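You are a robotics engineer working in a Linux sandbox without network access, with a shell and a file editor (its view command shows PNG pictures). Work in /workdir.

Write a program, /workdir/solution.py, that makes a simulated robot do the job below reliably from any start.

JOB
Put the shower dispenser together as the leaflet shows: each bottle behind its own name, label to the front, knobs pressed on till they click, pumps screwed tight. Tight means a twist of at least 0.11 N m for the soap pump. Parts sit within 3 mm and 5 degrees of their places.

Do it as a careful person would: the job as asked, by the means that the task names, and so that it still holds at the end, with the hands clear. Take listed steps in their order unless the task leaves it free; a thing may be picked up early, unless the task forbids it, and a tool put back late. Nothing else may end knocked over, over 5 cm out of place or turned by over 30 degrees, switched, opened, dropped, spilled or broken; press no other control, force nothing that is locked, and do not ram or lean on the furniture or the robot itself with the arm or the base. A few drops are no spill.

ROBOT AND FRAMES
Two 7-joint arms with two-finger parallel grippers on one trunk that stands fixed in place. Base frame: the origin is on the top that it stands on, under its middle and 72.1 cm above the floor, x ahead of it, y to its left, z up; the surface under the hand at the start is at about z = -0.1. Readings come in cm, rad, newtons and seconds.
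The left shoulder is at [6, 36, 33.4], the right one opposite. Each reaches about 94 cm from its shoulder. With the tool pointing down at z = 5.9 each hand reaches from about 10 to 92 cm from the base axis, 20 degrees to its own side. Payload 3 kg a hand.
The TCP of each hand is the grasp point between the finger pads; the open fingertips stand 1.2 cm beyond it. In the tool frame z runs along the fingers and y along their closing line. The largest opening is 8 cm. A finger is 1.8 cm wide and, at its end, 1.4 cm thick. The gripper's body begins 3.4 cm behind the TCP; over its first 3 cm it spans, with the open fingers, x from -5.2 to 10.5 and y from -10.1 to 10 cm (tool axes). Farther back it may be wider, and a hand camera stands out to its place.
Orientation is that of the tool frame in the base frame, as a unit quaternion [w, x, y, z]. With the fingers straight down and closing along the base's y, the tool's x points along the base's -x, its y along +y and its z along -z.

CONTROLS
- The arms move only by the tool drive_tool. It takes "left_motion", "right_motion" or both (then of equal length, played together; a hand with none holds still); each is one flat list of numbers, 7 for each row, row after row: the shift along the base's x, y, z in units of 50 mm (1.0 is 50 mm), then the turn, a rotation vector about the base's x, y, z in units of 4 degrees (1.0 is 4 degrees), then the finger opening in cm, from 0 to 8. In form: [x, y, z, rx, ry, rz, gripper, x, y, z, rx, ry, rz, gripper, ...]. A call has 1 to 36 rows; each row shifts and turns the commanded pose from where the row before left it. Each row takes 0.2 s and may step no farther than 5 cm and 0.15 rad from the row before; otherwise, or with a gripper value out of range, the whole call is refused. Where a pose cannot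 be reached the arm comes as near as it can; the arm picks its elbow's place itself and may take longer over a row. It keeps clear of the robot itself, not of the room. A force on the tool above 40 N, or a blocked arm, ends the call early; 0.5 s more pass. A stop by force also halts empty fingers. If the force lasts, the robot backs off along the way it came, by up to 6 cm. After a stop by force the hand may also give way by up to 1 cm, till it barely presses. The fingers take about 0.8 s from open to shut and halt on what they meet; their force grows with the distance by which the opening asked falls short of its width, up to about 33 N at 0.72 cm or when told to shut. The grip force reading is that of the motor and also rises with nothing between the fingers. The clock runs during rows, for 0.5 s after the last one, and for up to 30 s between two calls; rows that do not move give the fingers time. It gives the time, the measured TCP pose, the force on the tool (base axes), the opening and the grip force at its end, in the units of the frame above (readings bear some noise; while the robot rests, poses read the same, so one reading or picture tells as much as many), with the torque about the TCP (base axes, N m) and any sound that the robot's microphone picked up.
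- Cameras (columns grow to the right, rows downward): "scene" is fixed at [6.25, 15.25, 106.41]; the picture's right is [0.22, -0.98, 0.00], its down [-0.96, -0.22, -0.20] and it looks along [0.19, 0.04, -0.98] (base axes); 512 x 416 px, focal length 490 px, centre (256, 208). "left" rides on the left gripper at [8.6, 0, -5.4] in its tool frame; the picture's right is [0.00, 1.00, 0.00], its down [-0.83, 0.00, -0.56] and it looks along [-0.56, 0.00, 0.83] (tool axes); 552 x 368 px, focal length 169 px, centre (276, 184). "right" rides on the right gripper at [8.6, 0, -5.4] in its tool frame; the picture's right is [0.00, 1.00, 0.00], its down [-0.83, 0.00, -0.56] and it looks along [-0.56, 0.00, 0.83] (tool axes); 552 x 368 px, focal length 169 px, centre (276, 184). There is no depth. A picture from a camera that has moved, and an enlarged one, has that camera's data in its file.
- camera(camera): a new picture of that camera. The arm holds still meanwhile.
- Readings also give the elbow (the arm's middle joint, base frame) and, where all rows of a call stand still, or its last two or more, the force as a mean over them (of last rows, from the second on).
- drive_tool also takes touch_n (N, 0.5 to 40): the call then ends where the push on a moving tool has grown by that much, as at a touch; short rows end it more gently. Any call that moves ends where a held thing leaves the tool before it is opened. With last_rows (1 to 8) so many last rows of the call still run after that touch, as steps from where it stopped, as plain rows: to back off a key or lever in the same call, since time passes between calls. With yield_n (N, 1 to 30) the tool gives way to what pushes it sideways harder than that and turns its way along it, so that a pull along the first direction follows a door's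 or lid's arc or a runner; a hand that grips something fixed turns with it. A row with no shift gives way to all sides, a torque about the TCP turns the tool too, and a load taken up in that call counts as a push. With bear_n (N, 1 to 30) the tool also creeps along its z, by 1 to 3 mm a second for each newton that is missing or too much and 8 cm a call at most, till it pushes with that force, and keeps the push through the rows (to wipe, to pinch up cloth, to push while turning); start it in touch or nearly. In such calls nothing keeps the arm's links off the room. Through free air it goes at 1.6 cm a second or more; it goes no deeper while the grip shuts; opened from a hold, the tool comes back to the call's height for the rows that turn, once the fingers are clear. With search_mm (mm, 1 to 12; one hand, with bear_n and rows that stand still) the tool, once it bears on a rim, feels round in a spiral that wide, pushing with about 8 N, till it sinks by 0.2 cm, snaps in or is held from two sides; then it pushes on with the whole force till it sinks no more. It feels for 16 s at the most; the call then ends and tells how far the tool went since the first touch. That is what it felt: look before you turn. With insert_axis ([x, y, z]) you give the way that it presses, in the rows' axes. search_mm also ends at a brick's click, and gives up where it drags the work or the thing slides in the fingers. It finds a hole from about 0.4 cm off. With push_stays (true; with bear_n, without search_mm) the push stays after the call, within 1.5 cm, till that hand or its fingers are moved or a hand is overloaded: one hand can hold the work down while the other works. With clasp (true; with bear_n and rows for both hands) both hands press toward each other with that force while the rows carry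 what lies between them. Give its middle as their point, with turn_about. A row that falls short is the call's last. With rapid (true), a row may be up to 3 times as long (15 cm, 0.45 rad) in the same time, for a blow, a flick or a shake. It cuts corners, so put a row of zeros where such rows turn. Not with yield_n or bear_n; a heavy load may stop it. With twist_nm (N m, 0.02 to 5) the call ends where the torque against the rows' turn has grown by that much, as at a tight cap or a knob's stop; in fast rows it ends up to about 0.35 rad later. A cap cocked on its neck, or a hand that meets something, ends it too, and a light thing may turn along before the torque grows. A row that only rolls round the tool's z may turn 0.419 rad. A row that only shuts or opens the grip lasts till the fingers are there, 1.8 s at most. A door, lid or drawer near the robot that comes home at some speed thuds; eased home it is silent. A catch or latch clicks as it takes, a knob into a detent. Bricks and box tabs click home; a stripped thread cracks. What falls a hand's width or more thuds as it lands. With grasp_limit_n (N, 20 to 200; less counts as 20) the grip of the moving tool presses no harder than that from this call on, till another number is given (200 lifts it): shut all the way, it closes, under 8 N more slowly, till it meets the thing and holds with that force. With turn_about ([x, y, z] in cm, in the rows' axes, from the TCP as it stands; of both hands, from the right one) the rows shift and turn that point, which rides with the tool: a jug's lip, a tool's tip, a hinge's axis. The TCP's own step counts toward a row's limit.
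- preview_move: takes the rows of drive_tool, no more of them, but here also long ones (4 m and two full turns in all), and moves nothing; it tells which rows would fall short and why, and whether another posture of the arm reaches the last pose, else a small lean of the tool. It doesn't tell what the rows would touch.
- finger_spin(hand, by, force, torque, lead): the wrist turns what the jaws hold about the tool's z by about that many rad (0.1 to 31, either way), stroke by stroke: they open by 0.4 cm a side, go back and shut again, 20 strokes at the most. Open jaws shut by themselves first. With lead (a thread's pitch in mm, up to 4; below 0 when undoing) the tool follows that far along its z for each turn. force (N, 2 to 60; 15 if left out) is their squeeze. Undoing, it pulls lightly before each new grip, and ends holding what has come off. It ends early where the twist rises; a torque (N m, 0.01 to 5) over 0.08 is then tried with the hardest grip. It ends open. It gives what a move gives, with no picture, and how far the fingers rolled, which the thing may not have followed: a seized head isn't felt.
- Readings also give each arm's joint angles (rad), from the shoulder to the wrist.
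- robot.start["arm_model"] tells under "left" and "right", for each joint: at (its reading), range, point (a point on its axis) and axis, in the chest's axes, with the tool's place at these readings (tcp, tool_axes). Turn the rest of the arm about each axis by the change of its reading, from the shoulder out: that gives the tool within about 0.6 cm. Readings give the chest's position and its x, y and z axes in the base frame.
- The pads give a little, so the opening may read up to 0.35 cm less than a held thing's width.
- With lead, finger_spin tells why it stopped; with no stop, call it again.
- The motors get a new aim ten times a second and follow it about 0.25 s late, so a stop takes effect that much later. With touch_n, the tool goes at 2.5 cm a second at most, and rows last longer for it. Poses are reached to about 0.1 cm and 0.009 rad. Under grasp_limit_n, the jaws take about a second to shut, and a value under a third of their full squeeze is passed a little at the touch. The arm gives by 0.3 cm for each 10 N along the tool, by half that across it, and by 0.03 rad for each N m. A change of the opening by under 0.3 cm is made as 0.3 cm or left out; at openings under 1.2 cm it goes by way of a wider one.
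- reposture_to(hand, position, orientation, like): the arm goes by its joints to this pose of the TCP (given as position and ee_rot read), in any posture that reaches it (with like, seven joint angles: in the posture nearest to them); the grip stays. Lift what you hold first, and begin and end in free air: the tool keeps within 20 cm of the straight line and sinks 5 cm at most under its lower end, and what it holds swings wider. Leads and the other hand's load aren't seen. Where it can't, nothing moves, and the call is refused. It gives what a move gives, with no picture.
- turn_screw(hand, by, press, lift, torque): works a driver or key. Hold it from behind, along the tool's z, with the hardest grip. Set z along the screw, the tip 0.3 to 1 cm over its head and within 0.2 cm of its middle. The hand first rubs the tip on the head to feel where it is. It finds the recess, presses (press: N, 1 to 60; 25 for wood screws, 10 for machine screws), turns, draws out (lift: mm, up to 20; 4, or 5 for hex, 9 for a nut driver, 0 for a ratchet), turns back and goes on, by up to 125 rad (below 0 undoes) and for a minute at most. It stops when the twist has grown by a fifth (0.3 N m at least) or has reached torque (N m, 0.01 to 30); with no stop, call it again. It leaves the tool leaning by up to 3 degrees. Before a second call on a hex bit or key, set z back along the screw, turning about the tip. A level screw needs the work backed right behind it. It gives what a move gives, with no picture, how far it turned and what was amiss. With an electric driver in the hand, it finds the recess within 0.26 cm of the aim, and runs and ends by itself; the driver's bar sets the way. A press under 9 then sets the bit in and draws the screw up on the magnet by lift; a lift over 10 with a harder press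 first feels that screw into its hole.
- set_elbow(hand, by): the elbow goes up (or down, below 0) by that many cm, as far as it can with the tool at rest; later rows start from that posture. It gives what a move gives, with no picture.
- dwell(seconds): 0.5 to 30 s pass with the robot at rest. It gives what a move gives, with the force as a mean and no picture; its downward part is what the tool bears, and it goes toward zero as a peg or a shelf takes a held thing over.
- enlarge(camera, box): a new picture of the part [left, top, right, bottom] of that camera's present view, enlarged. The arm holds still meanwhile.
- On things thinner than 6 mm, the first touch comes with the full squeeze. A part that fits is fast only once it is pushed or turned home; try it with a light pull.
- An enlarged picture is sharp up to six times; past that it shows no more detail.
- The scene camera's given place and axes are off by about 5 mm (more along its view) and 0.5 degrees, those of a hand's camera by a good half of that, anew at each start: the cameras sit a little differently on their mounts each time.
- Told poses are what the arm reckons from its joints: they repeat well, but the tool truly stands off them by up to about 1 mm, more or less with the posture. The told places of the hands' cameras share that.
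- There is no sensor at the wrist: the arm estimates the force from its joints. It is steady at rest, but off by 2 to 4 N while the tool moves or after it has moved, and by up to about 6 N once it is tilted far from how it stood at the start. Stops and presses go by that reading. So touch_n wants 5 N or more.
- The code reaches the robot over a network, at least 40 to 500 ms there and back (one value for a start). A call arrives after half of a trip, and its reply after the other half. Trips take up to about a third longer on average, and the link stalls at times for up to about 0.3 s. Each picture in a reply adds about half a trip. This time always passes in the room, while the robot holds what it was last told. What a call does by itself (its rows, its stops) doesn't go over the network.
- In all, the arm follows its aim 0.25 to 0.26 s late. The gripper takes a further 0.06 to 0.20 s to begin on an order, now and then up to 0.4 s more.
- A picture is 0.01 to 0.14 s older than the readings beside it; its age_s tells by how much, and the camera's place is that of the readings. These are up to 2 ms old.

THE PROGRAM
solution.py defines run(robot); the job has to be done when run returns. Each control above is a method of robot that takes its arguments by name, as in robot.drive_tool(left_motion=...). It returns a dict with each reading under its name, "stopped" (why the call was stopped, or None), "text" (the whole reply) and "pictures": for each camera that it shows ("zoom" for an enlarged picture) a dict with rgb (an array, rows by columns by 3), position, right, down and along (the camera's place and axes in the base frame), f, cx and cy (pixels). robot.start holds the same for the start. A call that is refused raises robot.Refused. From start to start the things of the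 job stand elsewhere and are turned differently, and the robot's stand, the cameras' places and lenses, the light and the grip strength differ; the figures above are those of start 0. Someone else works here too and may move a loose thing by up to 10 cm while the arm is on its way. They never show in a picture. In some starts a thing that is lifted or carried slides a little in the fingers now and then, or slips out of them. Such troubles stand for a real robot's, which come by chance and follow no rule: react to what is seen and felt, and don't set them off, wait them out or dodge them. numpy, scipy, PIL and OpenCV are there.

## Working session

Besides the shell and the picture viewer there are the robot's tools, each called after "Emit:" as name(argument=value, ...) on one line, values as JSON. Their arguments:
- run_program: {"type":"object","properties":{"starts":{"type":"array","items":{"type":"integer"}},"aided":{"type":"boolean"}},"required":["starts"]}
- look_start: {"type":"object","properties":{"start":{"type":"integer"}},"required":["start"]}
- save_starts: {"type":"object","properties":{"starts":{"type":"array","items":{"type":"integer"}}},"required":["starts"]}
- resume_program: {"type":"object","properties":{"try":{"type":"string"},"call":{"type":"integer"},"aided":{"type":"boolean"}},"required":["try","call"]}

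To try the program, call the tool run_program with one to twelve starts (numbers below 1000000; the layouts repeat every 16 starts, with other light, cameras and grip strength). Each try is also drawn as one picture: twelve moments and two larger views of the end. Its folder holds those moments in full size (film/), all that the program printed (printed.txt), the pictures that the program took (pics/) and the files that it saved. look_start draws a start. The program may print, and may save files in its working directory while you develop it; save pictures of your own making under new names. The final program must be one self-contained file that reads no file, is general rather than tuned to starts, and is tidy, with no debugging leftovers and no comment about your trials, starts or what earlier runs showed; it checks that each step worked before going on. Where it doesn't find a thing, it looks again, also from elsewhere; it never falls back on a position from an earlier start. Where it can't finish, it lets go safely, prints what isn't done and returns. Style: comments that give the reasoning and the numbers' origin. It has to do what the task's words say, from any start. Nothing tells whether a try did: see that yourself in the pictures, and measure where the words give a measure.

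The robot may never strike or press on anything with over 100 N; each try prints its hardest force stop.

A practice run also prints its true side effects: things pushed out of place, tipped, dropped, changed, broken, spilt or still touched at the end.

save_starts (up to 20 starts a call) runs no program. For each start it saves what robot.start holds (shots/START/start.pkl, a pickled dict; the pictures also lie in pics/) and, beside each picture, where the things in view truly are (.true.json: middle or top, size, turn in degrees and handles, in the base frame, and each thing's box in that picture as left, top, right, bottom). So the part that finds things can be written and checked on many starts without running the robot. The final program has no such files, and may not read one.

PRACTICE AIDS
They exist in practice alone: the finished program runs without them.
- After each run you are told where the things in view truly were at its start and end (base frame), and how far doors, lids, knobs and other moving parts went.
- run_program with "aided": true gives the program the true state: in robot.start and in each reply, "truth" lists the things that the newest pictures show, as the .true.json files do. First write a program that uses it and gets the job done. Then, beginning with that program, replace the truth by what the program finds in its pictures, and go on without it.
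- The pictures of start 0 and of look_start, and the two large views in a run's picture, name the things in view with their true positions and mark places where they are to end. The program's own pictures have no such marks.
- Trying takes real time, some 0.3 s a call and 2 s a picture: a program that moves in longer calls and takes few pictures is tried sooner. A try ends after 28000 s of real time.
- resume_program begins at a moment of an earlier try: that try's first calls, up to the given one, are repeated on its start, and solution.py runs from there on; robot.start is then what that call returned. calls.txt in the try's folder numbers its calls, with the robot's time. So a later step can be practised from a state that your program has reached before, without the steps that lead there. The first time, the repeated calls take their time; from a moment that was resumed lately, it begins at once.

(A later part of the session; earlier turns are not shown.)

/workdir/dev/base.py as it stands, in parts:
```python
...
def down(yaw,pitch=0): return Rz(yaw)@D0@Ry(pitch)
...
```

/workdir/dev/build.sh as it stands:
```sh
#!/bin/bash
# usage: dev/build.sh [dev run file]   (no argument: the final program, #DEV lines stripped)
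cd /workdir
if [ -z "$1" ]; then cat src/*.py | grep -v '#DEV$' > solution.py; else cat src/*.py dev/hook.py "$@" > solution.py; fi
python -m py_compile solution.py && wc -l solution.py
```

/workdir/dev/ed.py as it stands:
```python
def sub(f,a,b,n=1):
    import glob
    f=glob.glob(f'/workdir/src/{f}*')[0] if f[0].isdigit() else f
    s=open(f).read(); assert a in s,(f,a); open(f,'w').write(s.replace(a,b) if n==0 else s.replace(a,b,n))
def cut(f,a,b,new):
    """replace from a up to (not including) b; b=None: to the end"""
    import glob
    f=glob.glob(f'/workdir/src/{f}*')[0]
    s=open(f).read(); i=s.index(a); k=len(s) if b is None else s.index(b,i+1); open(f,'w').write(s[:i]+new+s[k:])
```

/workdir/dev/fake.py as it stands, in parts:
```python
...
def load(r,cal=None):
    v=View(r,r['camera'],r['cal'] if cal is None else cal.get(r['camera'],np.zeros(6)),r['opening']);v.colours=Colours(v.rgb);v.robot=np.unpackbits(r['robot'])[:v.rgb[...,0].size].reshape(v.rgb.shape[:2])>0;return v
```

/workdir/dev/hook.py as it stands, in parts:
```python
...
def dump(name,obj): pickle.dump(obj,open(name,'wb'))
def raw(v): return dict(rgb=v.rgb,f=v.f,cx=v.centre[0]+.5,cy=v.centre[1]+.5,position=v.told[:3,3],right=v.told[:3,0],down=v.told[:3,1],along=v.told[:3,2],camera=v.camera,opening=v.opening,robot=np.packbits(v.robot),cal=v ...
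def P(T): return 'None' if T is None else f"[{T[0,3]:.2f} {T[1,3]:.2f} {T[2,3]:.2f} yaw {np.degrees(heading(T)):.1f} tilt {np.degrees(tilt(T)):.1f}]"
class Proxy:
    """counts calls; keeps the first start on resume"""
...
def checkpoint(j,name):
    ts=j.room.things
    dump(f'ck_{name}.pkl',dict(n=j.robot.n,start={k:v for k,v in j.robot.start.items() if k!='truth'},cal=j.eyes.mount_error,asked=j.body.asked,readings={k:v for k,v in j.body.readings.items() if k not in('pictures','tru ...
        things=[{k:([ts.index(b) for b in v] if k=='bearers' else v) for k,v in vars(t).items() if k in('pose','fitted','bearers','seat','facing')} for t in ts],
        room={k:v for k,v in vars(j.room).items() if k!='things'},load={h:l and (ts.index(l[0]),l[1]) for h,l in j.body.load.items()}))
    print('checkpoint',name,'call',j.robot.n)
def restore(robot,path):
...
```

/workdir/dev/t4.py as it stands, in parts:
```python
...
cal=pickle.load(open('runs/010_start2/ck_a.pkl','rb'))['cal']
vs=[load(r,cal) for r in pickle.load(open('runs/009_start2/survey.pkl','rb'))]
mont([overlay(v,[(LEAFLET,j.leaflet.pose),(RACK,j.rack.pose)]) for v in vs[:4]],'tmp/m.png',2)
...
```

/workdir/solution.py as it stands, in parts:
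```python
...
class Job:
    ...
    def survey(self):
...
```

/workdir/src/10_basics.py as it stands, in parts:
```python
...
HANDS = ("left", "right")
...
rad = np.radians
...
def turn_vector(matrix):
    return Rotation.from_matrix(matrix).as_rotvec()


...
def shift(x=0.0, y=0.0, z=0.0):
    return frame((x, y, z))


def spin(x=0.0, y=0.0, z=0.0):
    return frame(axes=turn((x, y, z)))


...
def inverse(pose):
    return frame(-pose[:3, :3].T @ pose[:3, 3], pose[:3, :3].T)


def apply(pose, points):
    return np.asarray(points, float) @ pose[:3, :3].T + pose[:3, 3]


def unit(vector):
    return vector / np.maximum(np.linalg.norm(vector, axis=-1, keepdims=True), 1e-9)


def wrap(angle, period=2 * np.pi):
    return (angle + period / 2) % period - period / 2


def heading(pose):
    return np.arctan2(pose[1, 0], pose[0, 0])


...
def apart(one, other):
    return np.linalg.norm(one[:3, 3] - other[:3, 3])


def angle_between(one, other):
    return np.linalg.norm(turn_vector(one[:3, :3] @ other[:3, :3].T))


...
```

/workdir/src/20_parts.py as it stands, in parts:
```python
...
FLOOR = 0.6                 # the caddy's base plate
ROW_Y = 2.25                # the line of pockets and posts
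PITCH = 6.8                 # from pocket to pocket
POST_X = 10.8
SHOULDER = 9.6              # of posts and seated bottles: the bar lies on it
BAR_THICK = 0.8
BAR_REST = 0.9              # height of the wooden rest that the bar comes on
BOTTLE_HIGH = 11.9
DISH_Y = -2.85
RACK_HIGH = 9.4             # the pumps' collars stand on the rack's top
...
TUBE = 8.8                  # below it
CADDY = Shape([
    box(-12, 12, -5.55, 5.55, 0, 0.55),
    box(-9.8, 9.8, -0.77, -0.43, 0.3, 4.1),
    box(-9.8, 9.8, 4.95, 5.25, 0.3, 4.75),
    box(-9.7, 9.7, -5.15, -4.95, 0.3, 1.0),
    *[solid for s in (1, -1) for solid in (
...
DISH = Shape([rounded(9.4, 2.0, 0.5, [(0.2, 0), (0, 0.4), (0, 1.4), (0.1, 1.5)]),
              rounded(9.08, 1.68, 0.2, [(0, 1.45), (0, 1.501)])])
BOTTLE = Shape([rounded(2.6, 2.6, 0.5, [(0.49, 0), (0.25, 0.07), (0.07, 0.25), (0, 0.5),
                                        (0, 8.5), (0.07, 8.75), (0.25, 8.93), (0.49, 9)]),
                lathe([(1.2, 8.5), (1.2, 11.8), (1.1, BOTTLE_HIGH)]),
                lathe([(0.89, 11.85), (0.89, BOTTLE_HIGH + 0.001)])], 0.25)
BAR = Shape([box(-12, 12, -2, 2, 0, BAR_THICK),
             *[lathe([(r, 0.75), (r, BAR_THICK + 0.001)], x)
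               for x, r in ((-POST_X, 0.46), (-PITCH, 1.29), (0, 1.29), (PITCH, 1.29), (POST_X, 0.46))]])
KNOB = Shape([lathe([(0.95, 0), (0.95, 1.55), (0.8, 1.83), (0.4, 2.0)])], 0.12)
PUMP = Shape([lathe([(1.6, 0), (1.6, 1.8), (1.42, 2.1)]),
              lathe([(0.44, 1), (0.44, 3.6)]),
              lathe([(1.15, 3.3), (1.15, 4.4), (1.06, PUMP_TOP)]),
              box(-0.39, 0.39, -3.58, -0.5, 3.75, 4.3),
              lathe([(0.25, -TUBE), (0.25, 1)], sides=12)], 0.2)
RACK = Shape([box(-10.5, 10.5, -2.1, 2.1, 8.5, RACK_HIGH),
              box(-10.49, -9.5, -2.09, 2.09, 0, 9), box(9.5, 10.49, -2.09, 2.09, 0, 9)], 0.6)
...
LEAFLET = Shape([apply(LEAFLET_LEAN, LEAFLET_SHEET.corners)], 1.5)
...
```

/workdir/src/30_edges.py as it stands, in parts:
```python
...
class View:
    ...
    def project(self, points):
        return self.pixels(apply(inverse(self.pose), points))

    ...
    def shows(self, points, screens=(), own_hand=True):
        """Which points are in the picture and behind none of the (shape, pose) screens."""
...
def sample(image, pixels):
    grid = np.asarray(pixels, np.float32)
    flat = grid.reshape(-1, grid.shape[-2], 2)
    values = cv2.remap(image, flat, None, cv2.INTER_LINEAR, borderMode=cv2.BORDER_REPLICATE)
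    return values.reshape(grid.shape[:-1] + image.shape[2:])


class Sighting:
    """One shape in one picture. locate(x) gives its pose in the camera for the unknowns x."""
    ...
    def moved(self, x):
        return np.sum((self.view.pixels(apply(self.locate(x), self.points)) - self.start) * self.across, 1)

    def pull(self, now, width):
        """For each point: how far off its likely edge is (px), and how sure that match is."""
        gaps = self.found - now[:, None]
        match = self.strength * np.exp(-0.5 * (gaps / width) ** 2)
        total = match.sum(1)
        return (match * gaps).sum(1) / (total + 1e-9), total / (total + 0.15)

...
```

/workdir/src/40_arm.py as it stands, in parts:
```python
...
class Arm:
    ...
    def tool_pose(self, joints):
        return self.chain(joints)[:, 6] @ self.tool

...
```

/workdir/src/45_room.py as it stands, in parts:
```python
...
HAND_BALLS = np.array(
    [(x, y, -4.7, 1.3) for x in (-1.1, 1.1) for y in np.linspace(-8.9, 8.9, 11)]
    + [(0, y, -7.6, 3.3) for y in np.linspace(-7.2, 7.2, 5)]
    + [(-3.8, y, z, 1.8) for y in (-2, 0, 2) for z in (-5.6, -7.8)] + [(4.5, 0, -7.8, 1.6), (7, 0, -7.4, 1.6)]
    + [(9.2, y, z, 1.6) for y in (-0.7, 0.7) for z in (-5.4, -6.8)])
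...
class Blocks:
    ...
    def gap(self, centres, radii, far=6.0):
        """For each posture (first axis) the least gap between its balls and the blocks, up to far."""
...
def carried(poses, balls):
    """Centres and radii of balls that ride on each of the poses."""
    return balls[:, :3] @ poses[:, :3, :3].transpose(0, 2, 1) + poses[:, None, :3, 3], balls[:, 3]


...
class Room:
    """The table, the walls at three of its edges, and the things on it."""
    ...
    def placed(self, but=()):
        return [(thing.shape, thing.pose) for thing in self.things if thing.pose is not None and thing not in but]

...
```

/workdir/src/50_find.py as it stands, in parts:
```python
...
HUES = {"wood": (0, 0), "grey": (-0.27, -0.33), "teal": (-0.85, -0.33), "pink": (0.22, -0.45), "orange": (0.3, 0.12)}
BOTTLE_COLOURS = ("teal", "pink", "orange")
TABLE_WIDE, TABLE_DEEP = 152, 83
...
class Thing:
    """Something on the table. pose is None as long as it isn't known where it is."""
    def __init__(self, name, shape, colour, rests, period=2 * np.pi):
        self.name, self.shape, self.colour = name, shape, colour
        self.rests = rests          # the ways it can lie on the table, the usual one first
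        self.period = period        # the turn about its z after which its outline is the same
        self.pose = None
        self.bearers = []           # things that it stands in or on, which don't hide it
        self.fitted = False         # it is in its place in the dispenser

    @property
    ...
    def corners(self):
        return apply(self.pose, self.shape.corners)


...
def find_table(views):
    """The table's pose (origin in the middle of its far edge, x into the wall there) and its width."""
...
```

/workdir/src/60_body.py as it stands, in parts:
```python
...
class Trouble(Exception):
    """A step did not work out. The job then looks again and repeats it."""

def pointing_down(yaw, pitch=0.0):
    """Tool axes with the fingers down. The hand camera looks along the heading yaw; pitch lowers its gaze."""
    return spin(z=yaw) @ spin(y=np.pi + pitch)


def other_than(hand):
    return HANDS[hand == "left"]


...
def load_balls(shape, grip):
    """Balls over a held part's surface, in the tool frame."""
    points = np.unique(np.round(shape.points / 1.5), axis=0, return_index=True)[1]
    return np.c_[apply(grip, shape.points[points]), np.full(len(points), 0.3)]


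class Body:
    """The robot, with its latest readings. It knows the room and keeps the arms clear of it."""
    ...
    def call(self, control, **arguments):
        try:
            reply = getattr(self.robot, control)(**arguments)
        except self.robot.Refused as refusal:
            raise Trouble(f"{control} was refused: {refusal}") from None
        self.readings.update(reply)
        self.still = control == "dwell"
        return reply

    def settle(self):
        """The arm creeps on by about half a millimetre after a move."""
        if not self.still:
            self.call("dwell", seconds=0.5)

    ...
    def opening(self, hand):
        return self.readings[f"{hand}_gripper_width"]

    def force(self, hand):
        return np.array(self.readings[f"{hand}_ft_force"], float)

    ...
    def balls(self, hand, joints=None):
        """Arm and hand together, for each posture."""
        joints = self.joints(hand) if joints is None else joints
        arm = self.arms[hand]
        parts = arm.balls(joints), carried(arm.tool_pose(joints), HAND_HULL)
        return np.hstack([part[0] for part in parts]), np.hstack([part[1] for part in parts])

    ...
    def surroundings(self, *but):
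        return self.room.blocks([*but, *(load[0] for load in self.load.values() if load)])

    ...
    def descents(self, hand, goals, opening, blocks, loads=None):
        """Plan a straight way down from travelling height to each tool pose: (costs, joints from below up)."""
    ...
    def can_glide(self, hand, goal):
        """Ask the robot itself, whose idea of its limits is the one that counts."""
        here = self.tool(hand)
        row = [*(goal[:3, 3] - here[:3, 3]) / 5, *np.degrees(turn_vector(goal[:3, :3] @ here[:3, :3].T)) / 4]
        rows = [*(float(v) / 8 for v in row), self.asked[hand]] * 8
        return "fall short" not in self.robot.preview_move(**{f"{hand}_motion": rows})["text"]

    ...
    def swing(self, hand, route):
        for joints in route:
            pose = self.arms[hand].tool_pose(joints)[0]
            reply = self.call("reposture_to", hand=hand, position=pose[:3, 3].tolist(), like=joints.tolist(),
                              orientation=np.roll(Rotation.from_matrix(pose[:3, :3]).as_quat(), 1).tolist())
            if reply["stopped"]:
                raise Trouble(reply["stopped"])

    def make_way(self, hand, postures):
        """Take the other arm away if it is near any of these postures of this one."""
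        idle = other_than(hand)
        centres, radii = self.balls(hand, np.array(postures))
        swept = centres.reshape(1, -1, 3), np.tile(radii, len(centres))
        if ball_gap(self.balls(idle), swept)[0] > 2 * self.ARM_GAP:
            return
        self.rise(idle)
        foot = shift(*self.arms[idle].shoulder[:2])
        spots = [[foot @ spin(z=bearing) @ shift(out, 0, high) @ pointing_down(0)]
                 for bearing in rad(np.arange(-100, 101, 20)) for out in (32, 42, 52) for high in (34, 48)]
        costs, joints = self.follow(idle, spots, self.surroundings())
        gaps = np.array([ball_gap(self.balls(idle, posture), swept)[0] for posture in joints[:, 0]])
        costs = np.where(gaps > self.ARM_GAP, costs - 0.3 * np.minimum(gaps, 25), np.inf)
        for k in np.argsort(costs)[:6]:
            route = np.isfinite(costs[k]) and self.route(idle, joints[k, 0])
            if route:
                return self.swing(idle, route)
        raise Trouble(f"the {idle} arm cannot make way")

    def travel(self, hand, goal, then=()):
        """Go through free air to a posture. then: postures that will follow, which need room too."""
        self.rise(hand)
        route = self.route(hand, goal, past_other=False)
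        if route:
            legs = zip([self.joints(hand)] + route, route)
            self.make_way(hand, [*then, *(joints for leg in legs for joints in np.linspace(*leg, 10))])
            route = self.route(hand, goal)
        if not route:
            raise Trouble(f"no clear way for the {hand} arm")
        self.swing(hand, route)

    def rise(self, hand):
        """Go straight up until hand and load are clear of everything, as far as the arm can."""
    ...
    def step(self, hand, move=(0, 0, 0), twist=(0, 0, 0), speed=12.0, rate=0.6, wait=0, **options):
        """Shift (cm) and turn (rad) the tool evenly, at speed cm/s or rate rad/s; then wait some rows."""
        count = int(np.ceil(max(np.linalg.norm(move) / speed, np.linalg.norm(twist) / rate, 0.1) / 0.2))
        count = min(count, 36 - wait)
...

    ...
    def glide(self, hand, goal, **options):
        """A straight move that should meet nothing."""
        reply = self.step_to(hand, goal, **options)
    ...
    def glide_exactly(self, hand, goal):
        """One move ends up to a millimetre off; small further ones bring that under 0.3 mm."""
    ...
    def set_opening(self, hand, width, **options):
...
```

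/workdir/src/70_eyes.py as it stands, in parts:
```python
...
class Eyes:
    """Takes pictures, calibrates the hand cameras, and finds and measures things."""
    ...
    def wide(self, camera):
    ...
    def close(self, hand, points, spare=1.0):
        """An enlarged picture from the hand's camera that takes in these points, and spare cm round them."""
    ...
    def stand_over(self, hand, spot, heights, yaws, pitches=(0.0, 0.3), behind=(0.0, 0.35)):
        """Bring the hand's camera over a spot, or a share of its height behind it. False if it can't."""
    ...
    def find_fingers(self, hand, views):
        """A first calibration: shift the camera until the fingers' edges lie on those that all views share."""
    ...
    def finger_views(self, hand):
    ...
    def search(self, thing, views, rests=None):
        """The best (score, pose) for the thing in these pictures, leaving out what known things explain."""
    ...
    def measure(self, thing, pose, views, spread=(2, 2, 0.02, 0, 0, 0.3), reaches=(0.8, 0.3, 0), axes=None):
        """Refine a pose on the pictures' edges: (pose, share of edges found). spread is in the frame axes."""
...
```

View /workdir/tmp/m.png

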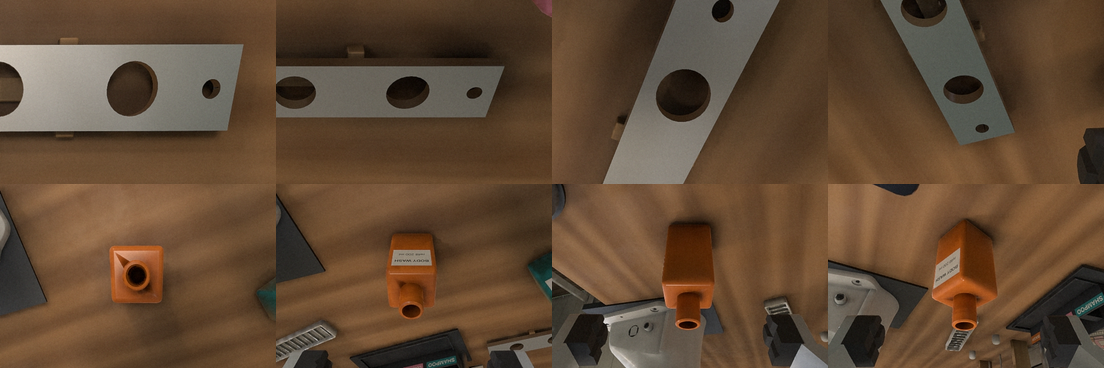

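```bash
cd /workdir && cat > src/55_kit.py <<'EOF'
# ---------------------------------------------------------------------------
# The kit: how each part is held and where it belongs
# ---------------------------------------------------------------------------

def pointing_down(yaw, pitch=0.0):
    """Tool axes with the fingers down. The hand camera looks along the heading yaw; pitch lowers its gaze."""
    return spin(z=yaw) @ spin(y=np.pi + pitch)


ALL_ROUND = rad(np.arange(0, 360, 30))
HALF_TURNS = (0, np.pi)
# A hand may lean about its closing line, which helps near an arm's foot and beside tall things: (lean, cost).
LEANS = ((0, 0), (0.3, 0.8), (-0.3, 0.8), (0.6, 1.8), (-0.6, 1.8))


def holds_at(places, yaws, leans=LEANS):
    """(cost, tool pose in the part's frame) for each (x, y, z, cost) place of the grasp point."""
    return [(cost + extra, shift(x, y, z) @ pointing_down(yaw, lean))
            for x, y, z, cost in places for yaw in yaws for lean, extra in leans]


class Part(Thing):
    """A thing that goes into the dispenser."""

    def __init__(self, name, shape, colour, rests, period, width, holds, seats, entry):
        super().__init__(name, shape, colour, rests, period)
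        self.width = width          # between the fingers
        self.holds = holds
        self.seats = seats          # poses in the caddy's frame, all equally right
        self.entry = entry          # how far above its seat it can first touch something
        self.seat = None            # its pose in the caddy's frame, once it is in there
        self.facing = shape is not BOTTLE   # whether it is known which side is its front


class Kit:
    def __init__(self):
        upright = [np.eye(4)]
        self.leaflet = Thing("leaflet", LEAFLET, "print", upright)
        self.caddy = Thing("caddy", CADDY, "dark", upright)
        self.rack = Thing("rack", RACK, "wood", upright)
        # No finger fits between the seated dish and the wall behind it, so it is pinched by its front rim,
        # with the fingertips 0.25 cm above the caddy's lip.
        self.dish = Part("drip dish", DISH, "pale", upright, np.pi, 0.3,
                         holds_at([(x, y, 1.95, abs(x) / 5) for x in (0, 3.5, -3.5, 7, -7) for y in (1.85, -1.85)],
                                  HALF_TURNS),
                         [shift(0, DISH_Y, FLOOR) @ spin(z=yaw) for yaw in HALF_TURNS], 3.5)
        # By the neck, so that the hand may face any way. The name plates will give the seats.
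        self.bottles = [Part(f"{name} bottle", BOTTLE, colour, upright, np.pi / 2, 2.4,
                             holds_at([(0, 0, 10.7, 0)], ALL_ROUND), [], 4.2) for colour, name in BOTTLE_NAMES.items()]
        # The fingertips stay above its underside, which comes to lie on the bottles.
        self.bar = Part("locking bar", BAR, "pale", [shift(z=BAR_REST), np.eye(4)], np.pi, 4.0,
                        holds_at([(0, 0, 1.33, 0)], HALF_TURNS),
                        [shift(0, ROW_Y, SHOULDER) @ spin(z=yaw) for yaw in HALF_TURNS], 2.9)
        self.knobs = [Part("knob", KNOB, "pale", upright, 0, 1.9, holds_at([(0, 0, 1.5, 0)], ALL_ROUND),
                           [shift(x, ROW_Y, SHOULDER + BAR_THICK) @ spin(z=yaw) for yaw in ALL_ROUND], 1.6)
                      for x in (-POST_X, POST_X)]
        self.pumps = [Part("pump", PUMP, "dark", [shift(z=RACK_HIGH)], 2 * np.pi, 3.2,
                           holds_at([(0, 0, 1.7, 0)], rad([-30, 0, 30, 150, 180, 210])),
                           [shift(x, ROW_Y, FLOOR + BOTTLE_HIGH - 1) @ spin(z=yaw) for yaw in ALL_ROUND], TUBE + 1)
                      for x in (-PITCH, 0, PITCH)]
        self.parts = [self.dish, *self.bottles, self.bar, *self.knobs, *self.pumps]     # in the leaflet's order
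        self.things = [self.leaflet, self.caddy, self.rack, *self.parts]

    def move_caddy(self, pose):
        self.caddy.pose = pose
        for part in self.parts:
            if part.seat is not None:
                part.pose = pose @ part.seat


EOF
python - <<'EOF'
import sys;sys.path.insert(0,'dev')
from ed import *
cut('60','def pointing_down','def other_than','')
sub('50','BOTTLE_COLOURS = ("teal", "pink", "orange")','BOTTLE_NAMES = {"teal": "shampoo", "pink": "conditioner", "orange": "body wash"}     # plates and bottles match')
sub('50',"        self.fitted = False         # it is in its place in the dispenser\n","")
EOF
cat > src/75_survey.py <<'EOF'
# ---------------------------------------------------------------------------
# Keeping track of where things are
# ---------------------------------------------------------------------------

def patch(half_wide, y, low, high):
    """Sample points on an upright face."""
    return np.array([(x, y, z) for x in np.linspace(-half_wide, half_wide, 9) for z in np.linspace(low, high, 5)])


class Survey:
    """Finds the kit on the table, and keeps the things' poses up to date."""

    FOUND = 0.3         # a search score that only the thing itself reaches

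    def __init__(self, kit, eyes):
        self.kit, self.eyes, self.body, self.room = kit, eyes, eyes.body, eyes.room

    def begin(self):
        kit, room, eyes = self.kit, self.room, self.eyes
        first = [eyes.view(picture, camera) for camera, picture in eyes.robot.start["pictures"].items()]
        room.table, room.width = find_table(first)
        for hand in HANDS:
            self.body.rise(hand)
        views = self.overview()
        for hand in HANDS:
            eyes.find_fingers(hand, [view for view in first + views if view.camera == hand])
        room.table, room.width = find_table([view for view in first + views if view.camera != "scene"])
        views += [view for view in first if view.camera == "scene"]
        dump('survey.pkl', [raw(v) for v in views]) #DEV
        self.find((kit.leaflet, kit.caddy), views)
        room.cruise = BOTTLE_HIGH
        views += self.calibrate()
        room.level = kit.caddy.pose[2, 3]
        self.find((*kit.bottles, kit.bar, kit.dish, *kit.pumps), views)
        self.find_rack(views)
        self.find(kit.knobs, views)
        for t in kit.things: print(t.name, P(t.pose), getattr(t, 'facing', '')) #DEV

    def overview(self):
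        """Pictures nearly straight down, from over four spots of the table."""
        room, eyes, views = self.room, self.eyes, []
        for hand, across in (("left", 30), ("right", -4), ("right", -32), ("left", 10)):
            yaws = heading(room.table) + rad([-50, -25, 0, 25, 50])
            if eyes.stand_over(hand, apply(room.table, (-46, across, 0)), (44, 50), yaws, (0.3, 0.5), (0, 0.15)):
                views.append(eyes.wide(hand))
        return views

    def find(self, things, views):
        for thing in things:
            score, pose = self.eyes.search(thing, views)
            print('find', thing.name, round(score, 2), P(pose)) #DEV
            self.note(thing, pose if score > self.FOUND else None, views)

    def note(self, thing, pose, views):
        """Take a newly found pose. Of those that look alike, keep the one nearest to the old."""
        if pose is not None and thing.pose is not None and apart(pose, thing.pose) < 1.2:
            turned = heading(inverse(thing.pose) @ pose)
            pose = pose @ spin(z=(wrap(turned, thing.period) if thing.period else 0) - turned)
        if thing.shape is BOTTLE and (pose is None or thing.pose is None or apart(pose, thing.pose) > 1.2
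                                      or angle_between(pose, thing.pose) > 0.25):
            thing.facing = False
        thing.pose = pose
        if thing.shape is BOTTLE and pose is not None:
            self.read_label(thing, views)

    def find_rack(self, views):
        """The rack is as brown as the table, so it is found from the pumps that stand in it."""
        kit = self.kit
        spots = np.array([pump.pose[:2, 3] for pump in kit.pumps if pump.pose is not None])
        if len(spots) == 3:
            along = np.linalg.svd(spots - spots.mean(0))[2][0]
            guess = shift(*spots.mean(0), self.room.level) @ spin(z=np.arctan2(along[1], along[0]))
            kit.rack.pose = self.eyes.measure(kit.rack, guess, views, (0.3, 0.3, 0, 0, 0, 0.03), (0.4, 0))[0]
            for pump in kit.pumps:
                pump.bearers = [kit.rack]

    def calibrate(self):
        """Both hand cameras see their own fingers, and the caddy from its front left and front right."""
        eyes, caddy, fingers, views, around = self.eyes, self.kit.caddy, [], [], []
        for hand in HANDS:
            front = heading(caddy.pose) + np.pi / 2
            for heights, yaws, behind in (((23, 27), (-75, -55, -35), (0.1, 0.4, 0.7)),
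                                          ((23, 27), (10, 30, 50), (0.6, 0.8))):
                if eyes.stand_over(hand, caddy.middle, heights, front + rad(yaws), (-0.2, 0, 0.25), behind):
                    views.append(eyes.close(hand, caddy.corners(), 1.5))
                fingers += eyes.finger_views(hand)
            around.append(eyes.wide(hand))
        dump('cal.pkl', [[raw(v) for v in vs] for vs in (fingers, views, around)]) #DEV
        support = eyes.calibrate(fingers, caddy, views)
        print('cal', support, {h: np.round(e * [1, 1, 1, 57, 57, 57], 2) for h, e in eyes.mount_error.items()}, P(caddy.pose)) #DEV
        self.read_names(views)
        return around

    def face_colour(self, thing, pose, points, colour, views):
        """How much a face that looks along -y has this colour, and how many pixels show it."""
        total = pixels = 0.0
        spots = apply(pose, points)
        for view in views:
            sight = view.pose[:3, 3] - spots.mean(0)
            slant = -unit(sight) @ pose[:3, 1]
            shown = view.shows(spots, self.room.placed([thing]))
            shown &= sample(view.robot.astype(np.uint8), view.project(spots)) == 0
            if slant > 0.2 and shown.mean() > 0.5 and view.camera != "scene":
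                area = np.ptp(points, axis=0)[[0, 2]].prod() * slant * shown.mean() * view.f ** 2 / (sight @ sight)
                total += area * sample(view.colours[colour], view.project(spots[shown])).mean()
                pixels += area
        return total / max(pixels, 1e-6), pixels

    def read_names(self, views):
        """Each name plate has the colour of its bottle."""
        caddy, bottles = self.kit.caddy, self.kit.bottles
        shares = np.array([[self.face_colour(caddy, caddy.pose @ shift(x), patch(2.7, -0.8, 2.9, 3.7), bottle.colour,
                                             views)[0] for x in (-PITCH, 0, PITCH)] for bottle in bottles])
        print('names', shares.round(2).tolist()) #DEV
        order = max(itertools.permutations(range(3)), key=lambda slots: shares[range(3), slots].sum())
        if np.sort(shares[range(3), order])[1] > 0.25:
            for bottle, slot in zip(bottles, order):
                bottle.seats = [shift((slot - 1) * PITCH, ROW_Y, FLOOR)]

    def read_label(self, bottle, views):
        """Turn the bottle's pose so that -y is the side with the label, or the only side not seen bare."""
        sides = [bottle.pose @ spin(z=k * np.pi / 2) for k in range(4)]
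        bare, pixels = np.array([self.face_colour(bottle, side, patch(1.5, -2.62, 5.3, 7.2), bottle.colour, views)
                                 for side in sides]).T
        print('   label', bottle.name, bare, pixels.round()) #DEV
        possible = (pixels < 12) | (bare < 0.65)
        labelled = (pixels >= 12) & (bare < 0.35)
        for evidence in (labelled, possible):
            if evidence.sum() == 1:
                bottle.pose, bottle.facing = sides[evidence.argmax()], True
                return

    def measure_caddy(self, views, reaches=(0.6, 0.2, 0)):
        caddy = self.kit.caddy
        pose, support = self.eyes.measure(caddy, caddy.pose, views, (1, 1, 0.03, 0, 0, 0.1), reaches)
        print('   caddy', P(inverse(caddy.pose) @ pose), round(support, 2)) #DEV
        if support < 0.3:
            raise Trouble("the caddy is not where it was")
        self.kit.move_caddy(pose)


EOF
cat > src/78_handle.py <<'EOF'
# ---------------------------------------------------------------------------
# Taking parts and setting them down
# ---------------------------------------------------------------------------

class Handling:
    GAPE = 1.4          # how much wider than a part the fingers open to take it
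    TOUCH = 7.0         # N; the force estimate is off by up to 4 N in motion

    def __init__(self, survey):
        self.survey, self.kit, self.eyes, self.body, self.room = survey, survey.kit, survey.eyes, survey.body, survey.room

    def reach(self, hand, part, goals, grips, spare):
        """Body.descents for a hand that has the part in these grips. Equal goals are planned once."""
        keys = np.round(np.array(goals)[:, :3].reshape(len(goals), -1), 2) + 0.0
        _, first, back = np.unique(keys, axis=0, return_index=True, return_inverse=True)
        costs, joints = self.body.descents(hand, [goals[k] for k in first], part.width + spare,
                                           self.body.surroundings(part), [load_balls(part.shape, grips[k]) for k in first])
        return costs[back.ravel()], joints[back.ravel()]

    def ways(self, part, source, targets):
        """(cost, hand, hold, postures at the source) for taking the part from there to a target, best first."""
        found = []
        for hand in HANDS:
            holds = [hold for _, hold in part.holds]
            costs, joints = self.reach(hand, part, [source @ hold for hold in holds],
                                       [inverse(hold) for hold in holds], self.GAPE)
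            usable = np.flatnonzero(np.isfinite(costs))
            if len(usable):
                ends = self.reach(hand, part, [target @ holds[k] for k in usable for target in targets],
                                  [inverse(holds[k]) for k in usable for _ in targets], 0.6)[0]
                found += [(part.holds[k][0] + costs[k] + end, hand, holds[k], joints[k])
                          for k, end in zip(usable, ends.reshape(len(usable), -1).min(1)) if np.isfinite(end)]
        return sorted(found, key=lambda way: way[0])

    def come_over(self, hand, joints):
        """Travel to the top of a descent. False if the robot won't go there or down from there."""
        try:
            self.body.travel(hand, joints[-1], joints)
        except NoWay as reason:
            print('   no way', reason) #DEV
            return False
        return self.body.can_glide(hand, self.body.arms[hand].tool_pose(joints[0])[0])

    def take(self, part, ways):
        """Grip and lift the part in the first of these ways that the robot can go. Returns the hand."""
        body, eyes = self.body, self.eyes
        for cost, hand, hold, joints in ways[:6]:
            print('take', part.name, hand, round(cost, 2), P(hold), joints[0]) #DEV
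            if self.come_over(hand, joints):
                break
        else:
            raise Trouble(f"the {part.name} is out of reach")
        body.asked[hand] = part.width + self.GAPE
        planned = part.pose
        top = part.corners()[:, 2].max() - (part.pose @ hold)[2, 3] + 1.3
        body.glide(hand, shift(z=top + 3) @ part.pose @ hold)
        self.survey.find([part], [eyes.close(hand, part.corners(), 2.0)])
        if part.pose is None or apart(part.pose, planned) > 1.2 or angle_between(part.pose, planned) > 0.25:
            raise Trouble(f"the {part.name} is not where it was")
        body.glide_exactly(hand, shift(z=top + 0.5) @ part.pose @ hold)
        body.glide(hand, part.pose @ hold, speed=2.5, touch_n=self.TOUCH)
        grip = inverse(body.tool(hand)) @ part.pose
        body.set_opening(hand, 0, wait=3)
        print('   width', body.opening(hand)) #DEV
        if not -0.5 < body.opening(hand) - part.width < 0.3:
            raise Trouble(f"the fingers did not close on the {part.name}")
        body.load[hand], part.seat = (part, grip), None
        body.rise(hand)
        self.measure_grip(hand)
        return hand

    def measure_grip(self, hand):
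        """See how the part really sits in the fingers. The pads leave it little play but along their faces."""
        body, (part, grip) = self.body, self.body.load[hand]
        body.settle()
        tool = body.tool(hand)
        part.pose = tool @ grip
        view = self.eyes.close(hand, part.corners(), 1.0)
        spread = (0.3, 0.05, 0.1, 0.02, 0.05, 0.05 if part.period else 0)
        part.pose, support = self.eyes.measure(part, part.pose, [view], spread, (0.6, 0.2, 0, 0), axes=tool)
        body.load[hand] = part, inverse(tool) @ part.pose
        d = body.load[hand][1] @ inverse(grip); print('   grip', d[:3, 3], np.degrees(turn_vector(d[:3, :3])), round(support, 2)) #DEV
        show(view, [(part.shape, part.pose)], 'grip') #DEV

    def bring(self, hand, targets):
        """Carry the load over the handiest of these poses; returns its index."""
        part, grip = self.body.load[hand]
        costs, joints = self.reach(hand, part, [shift(z=0.3) @ target @ inverse(grip) for target in targets],
                                   [grip] * len(targets), 0.6)
        for k in np.argsort(costs)[:4]:
            if np.isfinite(costs[k]) and self.come_over(hand, joints[k]):
                return k
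        raise NoWay(f"the {part.name} cannot be brought to its place as it is held")

    def insert(self, hand):
        body, eyes, caddy = self.body, self.eyes, self.kit.caddy
        part = body.load[hand][0]
        seat = part.seats[self.bring(hand, [caddy.pose @ seat for seat in part.seats])]
        self.measure_grip(hand)
        view = eyes.close(hand, caddy.corners(), 1.0)
        self.survey.measure_caddy([view])
        show(view, [(CADDY, caddy.pose)], 'caddy') #DEV
        goal = caddy.pose @ seat @ inverse(body.load[hand][1])
        body.glide_exactly(hand, shift(z=part.entry + 0.4) @ goal)
        reply = body.step(hand, (0, 0, -part.entry - 0.4 - 0.5), speed=1.5, touch_n=self.TOUCH)
        print('   lowered', P(inverse(caddy.pose @ seat) @ body.tool(hand) @ body.load[hand][1]), body.force(hand), reply["stopped"]) #DEV
        return seat

    def release(self, hand):
        body, (part, grip) = self.body, self.body.load[hand]
        part.pose, body.load[hand] = body.tool(hand) @ grip, None
        body.set_opening(hand, part.width + 0.7, wait=3)


EOF
cat > src/80_job.py <<'EOF'
# ---------------------------------------------------------------------------
# The job
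# ---------------------------------------------------------------------------

class Job:
    def __init__(self, robot):
        self.kit = Kit()
        self.room = Room(self.kit.things)
        self.body = Body(robot, self.room)
        self.eyes = Eyes(self.body)
        self.survey = Survey(self.kit, self.eyes)
        self.handling = Handling(self.survey)
        self.robot = robot

    def put(self, part):
        handling, caddy = self.handling, self.kit.caddy
        hand = handling.take(part, handling.ways(part, part.pose, [caddy.pose @ seat for seat in part.seats]))
        return hand, handling.insert(hand)


EOF
python - <<'EOF'
import sys;sys.path.insert(0,'dev')
from ed import *
sub('60','def other_than','class NoWay(Trouble):\n    """A move cannot be made; nothing has been touched."""\n\n\ndef other_than')
sub('60','raise Trouble(f"{control} was refused','raise NoWay(f"{control} was refused')
sub('60','raise Trouble(f"the {idle} arm','raise NoWay(f"the {idle} arm')
sub('60','raise Trouble(f"no clear way','raise NoWay(f"no clear way')
EOF
cat >> dev/hook.py <<'EOF'
_n=[0]
def show(v,placed,tag):
    im=v.rgb.copy()
    for sh,T in placed:
        s=Sighting(v,sh,lambda x:inverse(v.pose)@T);s.search(None,0)
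        if len(s.points)==0: continue
        for p,q in zip(s.start,s.pull(s.moved(None),max(1,.025*s.px_per_cm))[1]): cv2.circle(im,tuple((p*8).astype(int)),7,(0,255,0) if q>.4 else (0,80,255),-1,cv2.LINE_AA,3)
    _n[0]+=1;cv2.imwrite(f'v{_n[0]:03d}_{tag}.jpg',im[...,::-1])
EOF
cat > dev/r1.py <<'EOF'
def run(robot):
    j=Job(Proxy(robot));t0=time.time();j.survey.begin();checkpoint(j,'a');print(time.time()-t0,time.process_time())
    for k,p in enumerate(j.kit.parts[:5]):
        h,seat=j.put(p);j.handling.release(h);p.seat=seat;j.kit.move_caddy(j.kit.caddy.pose);j.body.rise(h);checkpoint(j,k);print(time.time()-t0,time.process_time())
EOF
dev/build.sh dev/r1.py
```

```text
1635 solution.py
```

Emit:
run_program(starts=[2], aided=true)

```text
start 2: the program crashed; ended at 66 s after 48 calls; force stops 0; side effects: none; picture: runs/015_start2/film.png
truly, at the start (base frame, cm): dispenser caddy middle [40.7, -19.9, 5.7], turned -82.0 degrees; drip dish middle [29.3, -40.5, 0.4], turned -75.0 degrees; shampoo bottle middle [23.4, 5.8, 5.6], turned -66.0 degrees; conditioner bottle middle [26.1, 17.1, 5.6], turned -66.0 degrees; body wash bottle middle [15.9, -12.8, 5.6], turned -105.0 degrees; locking bar middle [39.6, 8.2, 1.0], turned -84.0 degrees; lock knob middle [38.3, -38.4, 0.7], turned -95.0 degrees; lock knob middle [39.3, -51.8, 0.7], turned -117.0 degrees; soap pump middle [44.9, -41.6, 6.9], turned -84.0 degrees; soap pump middle [45.7, -48.5, 6.9], turned -84.0 degrees; soap pump middle [46.4, -55.5, 6.9], turned -84.0 degrees; leaflet middle [59.2, -25.0, 12.9], turned -84.0 degrees
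truly, at the end (base frame, cm): dispenser caddy middle [40.7, -19.9, 5.7], turned -82.0 degrees; drip dish middle [29.3, -40.5, 0.4], turned -75.0 degrees; shampoo bottle middle [23.4, 5.8, 5.6], turned -66.0 degrees; conditioner bottle middle [26.1, 17.1, 5.6], turned -66.0 degrees; body wash bottle middle [15.9, -12.8, 5.6], turned -105.0 degrees; locking bar middle [39.6, 8.2, 1.0], turned -84.0 degrees; lock knob middle [38.3, -38.4, 0.7], turned -95.0 degrees; lock knob middle [39.3, -51.8, 0.7], turned -117.0 degrees; soap pump middle [44.9, -41.6, 6.9], turned -84.0 degrees; soap pump middle [45.7, -48.5, 6.9], turned -84.0 degrees; soap pump middle [46.4, -55.5, 6.9], turned -84.0 degrees
aw -81.4 tilt 0.0] 
rack [46.60 -48.33 -0.17 yaw -83.4 tilt 0.0] 
drip dish [29.36 -40.51 -0.16 yaw 104.9 tilt 0.0] True
shampoo bottle [23.53 5.82 -0.18 yaw 19.4 tilt 0.0] False
conditioner bottle [26.08 17.04 -0.18 yaw -66.8 tilt 0.0] True
body wash bottle [15.85 -12.84 -0.20 yaw -105.9 tilt 0.0] True
locking bar [39.53 8.21 0.71 yaw 96.2 tilt 0.0] True
knob [38.30 -38.41 -0.17 yaw -0.4 tilt 0.0] True
knob [39.24 -51.75 -0.17 yaw 0.9 tilt 0.0] True
pump [45.89 -41.39 9.21 yaw -83.4 tilt 0.0] True
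pump [46.66 -48.37 9.23 yaw -85.3 tilt 0.0] True
pump [47.41 -55.38 9.23 yaw -86.4 tilt 0.0] True
checkpoint a call 36
55.677130460739136 18.879398706
take drip dish left 1.71 [3.50 -1.85 1.95 yaw 180.0 tilt 180.0] [ 1.25  1.14 -0.    1.07 -0.    0.92 -3.2 ]
   no way reposture_to was refused: it found no way there; nothing moved
take drip dish left 1.84 [3.50 -1.85 1.95 yaw -0.0 tilt 180.0] [ 1.25  1.14 -0.    1.07 -0.    0.92 -0.06]
   no way reposture_to was refused: it found no way there; nothing moved
take drip dish left 2.2 [0.00 -1.85 1.95 yaw 180.0 tilt 162.8] [ 1.24  1.13  0.01  1.2   0.01  0.51 -3.22]
   no way reposture_to was refused: it found no way there; nothing moved
take drip dish left 2.34 [0.00 -1.85 1.95 yaw -0.0 tilt 162.8] [ 1.24  1.13  0.01  1.2   0.01  0.51 -0.08]
   no way reposture_to was refused: it found no way there; nothing moved
take drip dish left 2.73 [0.00 1.85 1.95 yaw -0.0 tilt 162.8] [ 1.29  1.12  0.    1.21  0.    0.5  -0.02]
   no way reposture_to was refused: it found no way there; nothing moved
take drip dish left 2.77 [3.50 1.85 1.95 yaw -0.0 tilt 180.0] [ 1.3   1.14 -0.    1.09 -0.    0.92 -0.01]
   no way reposture_to was refused: it found no way there; nothing moved
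Traceback (most recent call last):
  File "solution.py", line 1635, in run
    h,seat=j.put(p);j.handling.release(h);p.seat=seat;j.kit.move_caddy(j.kit.caddy.pose);j.body.rise(h);checkpoint(j,k);print(time.time()-t0,time.process_time())
           ~~~~~^^^
  File "solution.py", line 1584, in put
    hand = handling.take(part, handling.ways(part, part.pose, [caddy.pose @ seat for seat in part.seats]))
  File "solution.py", line 1505, in take
    raise Trouble(f"the {part.name} is out of reach")
<run_path>.Trouble: the drip dish is out of reach
```

```bash
cd /workdir && head -22 runs/015_start2/printed.txt | cut -c1-200; grep -v -e enlarge -e dwell runs/015_start2/trace.txt | tail -16 | cut -c1-230; ls runs/015_start2/film
```

```text
find leaflet 0.6 [59.07 -24.82 0.00 yaw -83.7 tilt 0.0]
find caddy 0.78 [40.55 -19.72 -0.01 yaw -81.5 tilt 0.0]
cal 0.7476268269335895 {'left': array([ 0.25,  0.22, -0.31,  0.19, -0.16, -0.18]), 'right': array([-0.01,  0.1 ,  0.66,  0.11, -0.28,  0.02]), 'scene': array([0., 0., 0., 0., 0., 0.])} [40.72 -19.85 -
names [[0.51, 0.0, 0.0], [0.0, 0.83, 0.0], [0.0, 0.0, 0.54]]
find shampoo bottle 0.54 [23.53 5.82 -0.18 yaw 19.4 tilt 0.0]
   label shampoo bottle [0.96 0.   0.   0.  ] [179.   0.   0.   0.]
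find conditioner bottle 0.76 [26.08 17.04 -0.18 yaw 23.2 tilt 0.0]
   label conditioner bottle [1. 0. 0. 0.] [71.  0.  0. 12.]
find body wash bottle 0.66 [15.85 -12.84 -0.20 yaw 74.1 tilt 0.0]
   label body wash bottle [1. 1. 0. 1.] [124.  29.   0.  84.]
find locking bar 0.65 [39.53 8.21 0.71 yaw 96.2 tilt 0.0]
find drip dish 0.74 [29.36 -40.51 -0.16 yaw 104.9 tilt 0.0]
find pump 0.58 [45.89 -41.39 9.21 yaw -83.4 tilt 0.0]
find pump 0.57 [46.66 -48.37 9.23 yaw -85.3 tilt 0.0]
find pump 0.52 [47.41 -55.38 9.23 yaw -86.4 tilt 0.0]
find knob 0.75 [38.30 -38.41 -0.17 yaw -0.4 tilt 0.0]
find knob 0.72 [39.24 -51.75 -0.17 yaw 0.9 tilt 0.0]
leaflet [59.07 -24.82 0.00 yaw -83.7 tilt 0.0] 
caddy [40.72 -19.85 -0.17 yaw -81.4 tilt 0.0] 
rack [46.60 -48.33 -0.17 yaw -83.4 tilt 0.0] 
drip dish [29.36 -40.51 -0.16 yaw 104.9 tilt 0.0] True
shampoo bottle [23.53 5.82 -0.18 yaw 19.4 tilt 0.0] False
25 33.3 reposture_to {'hand': 'left', 'position': [54.86, 18.22, 48.0]} -> [54.82, 18.24, 48.0] F [-1.3, 0.4, -0.7] M [-0.19, -0.1, 0.13] w 8.0 0.0 
26 35.9 reposture_to {'hand': 'right', 'position': [46.2, -22.56, 17.65]} -> [46.23, -22.49, 17.6] F [1.4, 0.6, 0.9] M [-0.07, 0.1, 0.16] w 8.0 0.1 
31 40.8 reposture_to {'hand': 'right', 'position': [35.77, -27.55, 19.68]} -> [35.78, -27.59, 19.7] F [1.4, 0.5, 0.3] M [0.04, 0.3, -0.12] w 8.0 0.0 
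36 None camera {'camera': 'right'} -> None F None M None w None None 
37 57.9 reposture_to {'hand': 'right', 'position': [45.45, -50.36, 48.0]} -> [45.4, -50.38, 47.98] F [2.1, 0.1, 1.7] M [-0.06, 0.24, 0.02] w 8.0 0.0 
38 reposture_to REFUSED it found no way there; nothing moved {'hand': 'left', 'position': [30.25, -36.65, 16.79], 'like': [1.25, 0.89, -0.0, 1.14, -0.0, 1.11, -3.2], 'orientation': [0.0, 0.79, -0.61, 0.0]}
39 59.1 reposture_to {'hand': 'right', 'position': [45.45, -50.36, 48.0]} -> [45.41, -50.35, 47.95] F [2.1, 0.0, 1.7] M [-0.04, 0.24, 0.03] w 8.0 0.2 
40 reposture_to REFUSED it found no way there; nothing moved {'hand': 'left', 'position': [30.25, -36.65, 16.79], 'like': [1.25, 0.89, -0.0, 1.14, -0.0, 1.11, -0.06], 'orientation': [0.0, 0.61, 0.79, -0.0]}
41 60.3 reposture_to {'hand': 'right', 'position': [45.45, -50.36, 48.0]} -> [45.41, -50.35, 47.95] F [2.1, 0.0, 1.6] M [-0.03, 0.24, 0.03] w 8.0 0.1 
42 reposture_to REFUSED it found no way there; nothing moved {'hand': 'left', 'position': [31.15, -40.03, 16.79], 'like': [1.24, 0.84, 0.01, 1.32, 0.01, 0.68, -3.21], 'orientation': [0.09, 0.78, -0.6, 0.12]}
43 61.5 reposture_to {'hand': 'right', 'position': [45.45, -50.36, 48.0]} -> [45.42, -50.35, 47.95] F [2.0, 0.0, 1.7] M [-0.04, 0.23, 0.03] w 8.0 0.1 
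44 reposture_to REFUSED it found no way there; nothing moved {'hand': 'left', 'position': [31.15, -40.03, 16.79], 'like': [1.24, 0.84, 0.01, 1.32, 0.01, 0.68, -0.07], 'orientation': [0.12, 0.6, 0.78, -0.09]}
45 63.5 reposture_to {'hand': 'right', 'position': [57.99, -35.99, 48.0]} -> [58.03, -35.93, 47.99] F [1.1, 0.9, -0.9] M [-0.18, 0.05, 0.09] w 8.0 0.1 
46 reposture_to REFUSED it found no way there; nothing moved {'hand': 'left', 'position': [27.58, -40.98, 16.79], 'like': [1.29, 0.83, 0.0, 1.33, 0.0, 0.68, -0.02], 'orientation': [0.12, 0.6, 0.78, -0.09]}
47 65.8 reposture_to {'hand': 'right', 'position': [54.85, -53.78, 48.0]} -> [54.92, -53.67, 47.95] F [1.4, 1.1, 0.6] M [-0.03, 0.24, -0.04] w 8.0 0.2 
48 reposture_to REFUSED it found no way there; nothing moved {'hand': 'left', 'position': [26.67, -37.6, 16.79], 'like': [1.3, 0.88, -0.0, 1.15, -0.0, 1.11, -0.01], 'orientation': [0.0, 0.61, 0.79, -0.0]}
00_0s.png
01_6s.png
02_12s.png
03_12s.png
04_23s.png
05_29s.png
06_36s.png
07_42s.png
08_58s.png
09_58s.png
10_64s.png
11_66s.png
```

View /workdir/runs/015_start2/film.png

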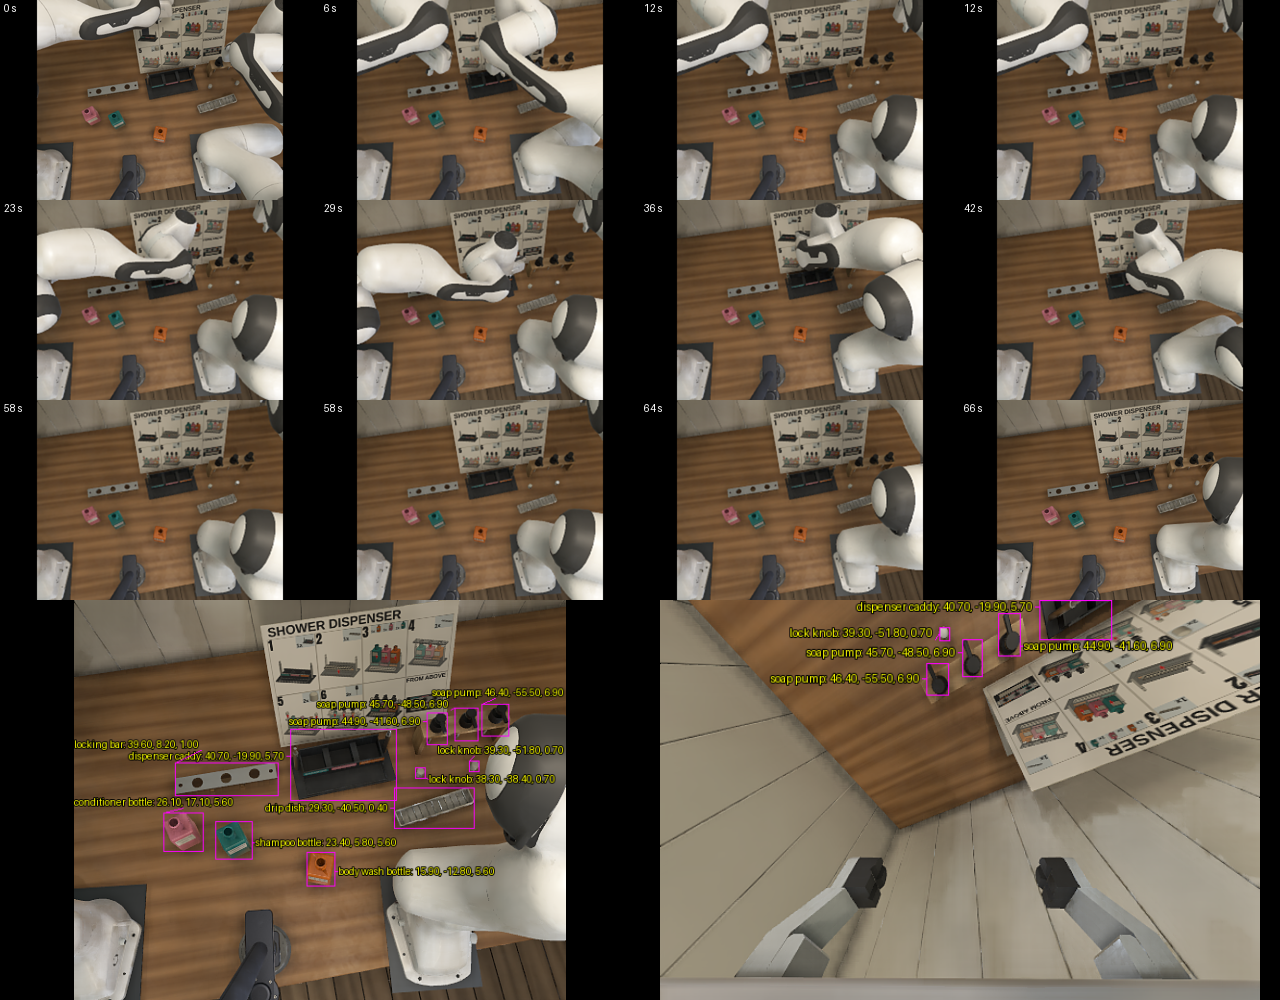

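```bash
cd /workdir && cat > dev/r2.py <<'EOF'
def run(robot):
    j=restore(robot,'/workdir/runs/015_start2/ck_a.pkl')
    b=j.body;h='left'
    def gaps(q):
        T=b.arms[h].tool_pose(q);c,r=b.balls(h,q);oc,orr=b.balls('right')
        d=np.linalg.norm(c[0][:,None]-oc[0],axis=2)-r[:,None]-orr
        return P(T[0]),'hand',b.fixed_blocks.gap(*carried(T,HAND_BALLS),30.),'arm',b.fixed_blocks.gap(c[:,7:],r[7:],30.),'other',d.min().round(1),np.unravel_index(d.argmin(),d.shape)
    q0=b.joints(h);q1=np.array([1.25, 0.89, -0.0, 1.14, -0.0, 1.11, -0.06]);print(q0)
    for s in (1,.95,.9,.85,.8,.7,.6,.5,.3):
        q=q0+s*(q1-q0)
        try: b.swing(h,[q]);print('ok',s,*gaps(q));break
        except Trouble: print('no',s,*gaps(q))
    for s in np.arange(s+.03,1.1,.03):
        q=q0+s*(q1-q0)
        try: b.swing(h,[q]);print('ok',s,*gaps(q))
        except Trouble: print('no',s,*gaps(q));break
EOF
dev/build.sh dev/r2.py
```

```text
1647 solution.py
```

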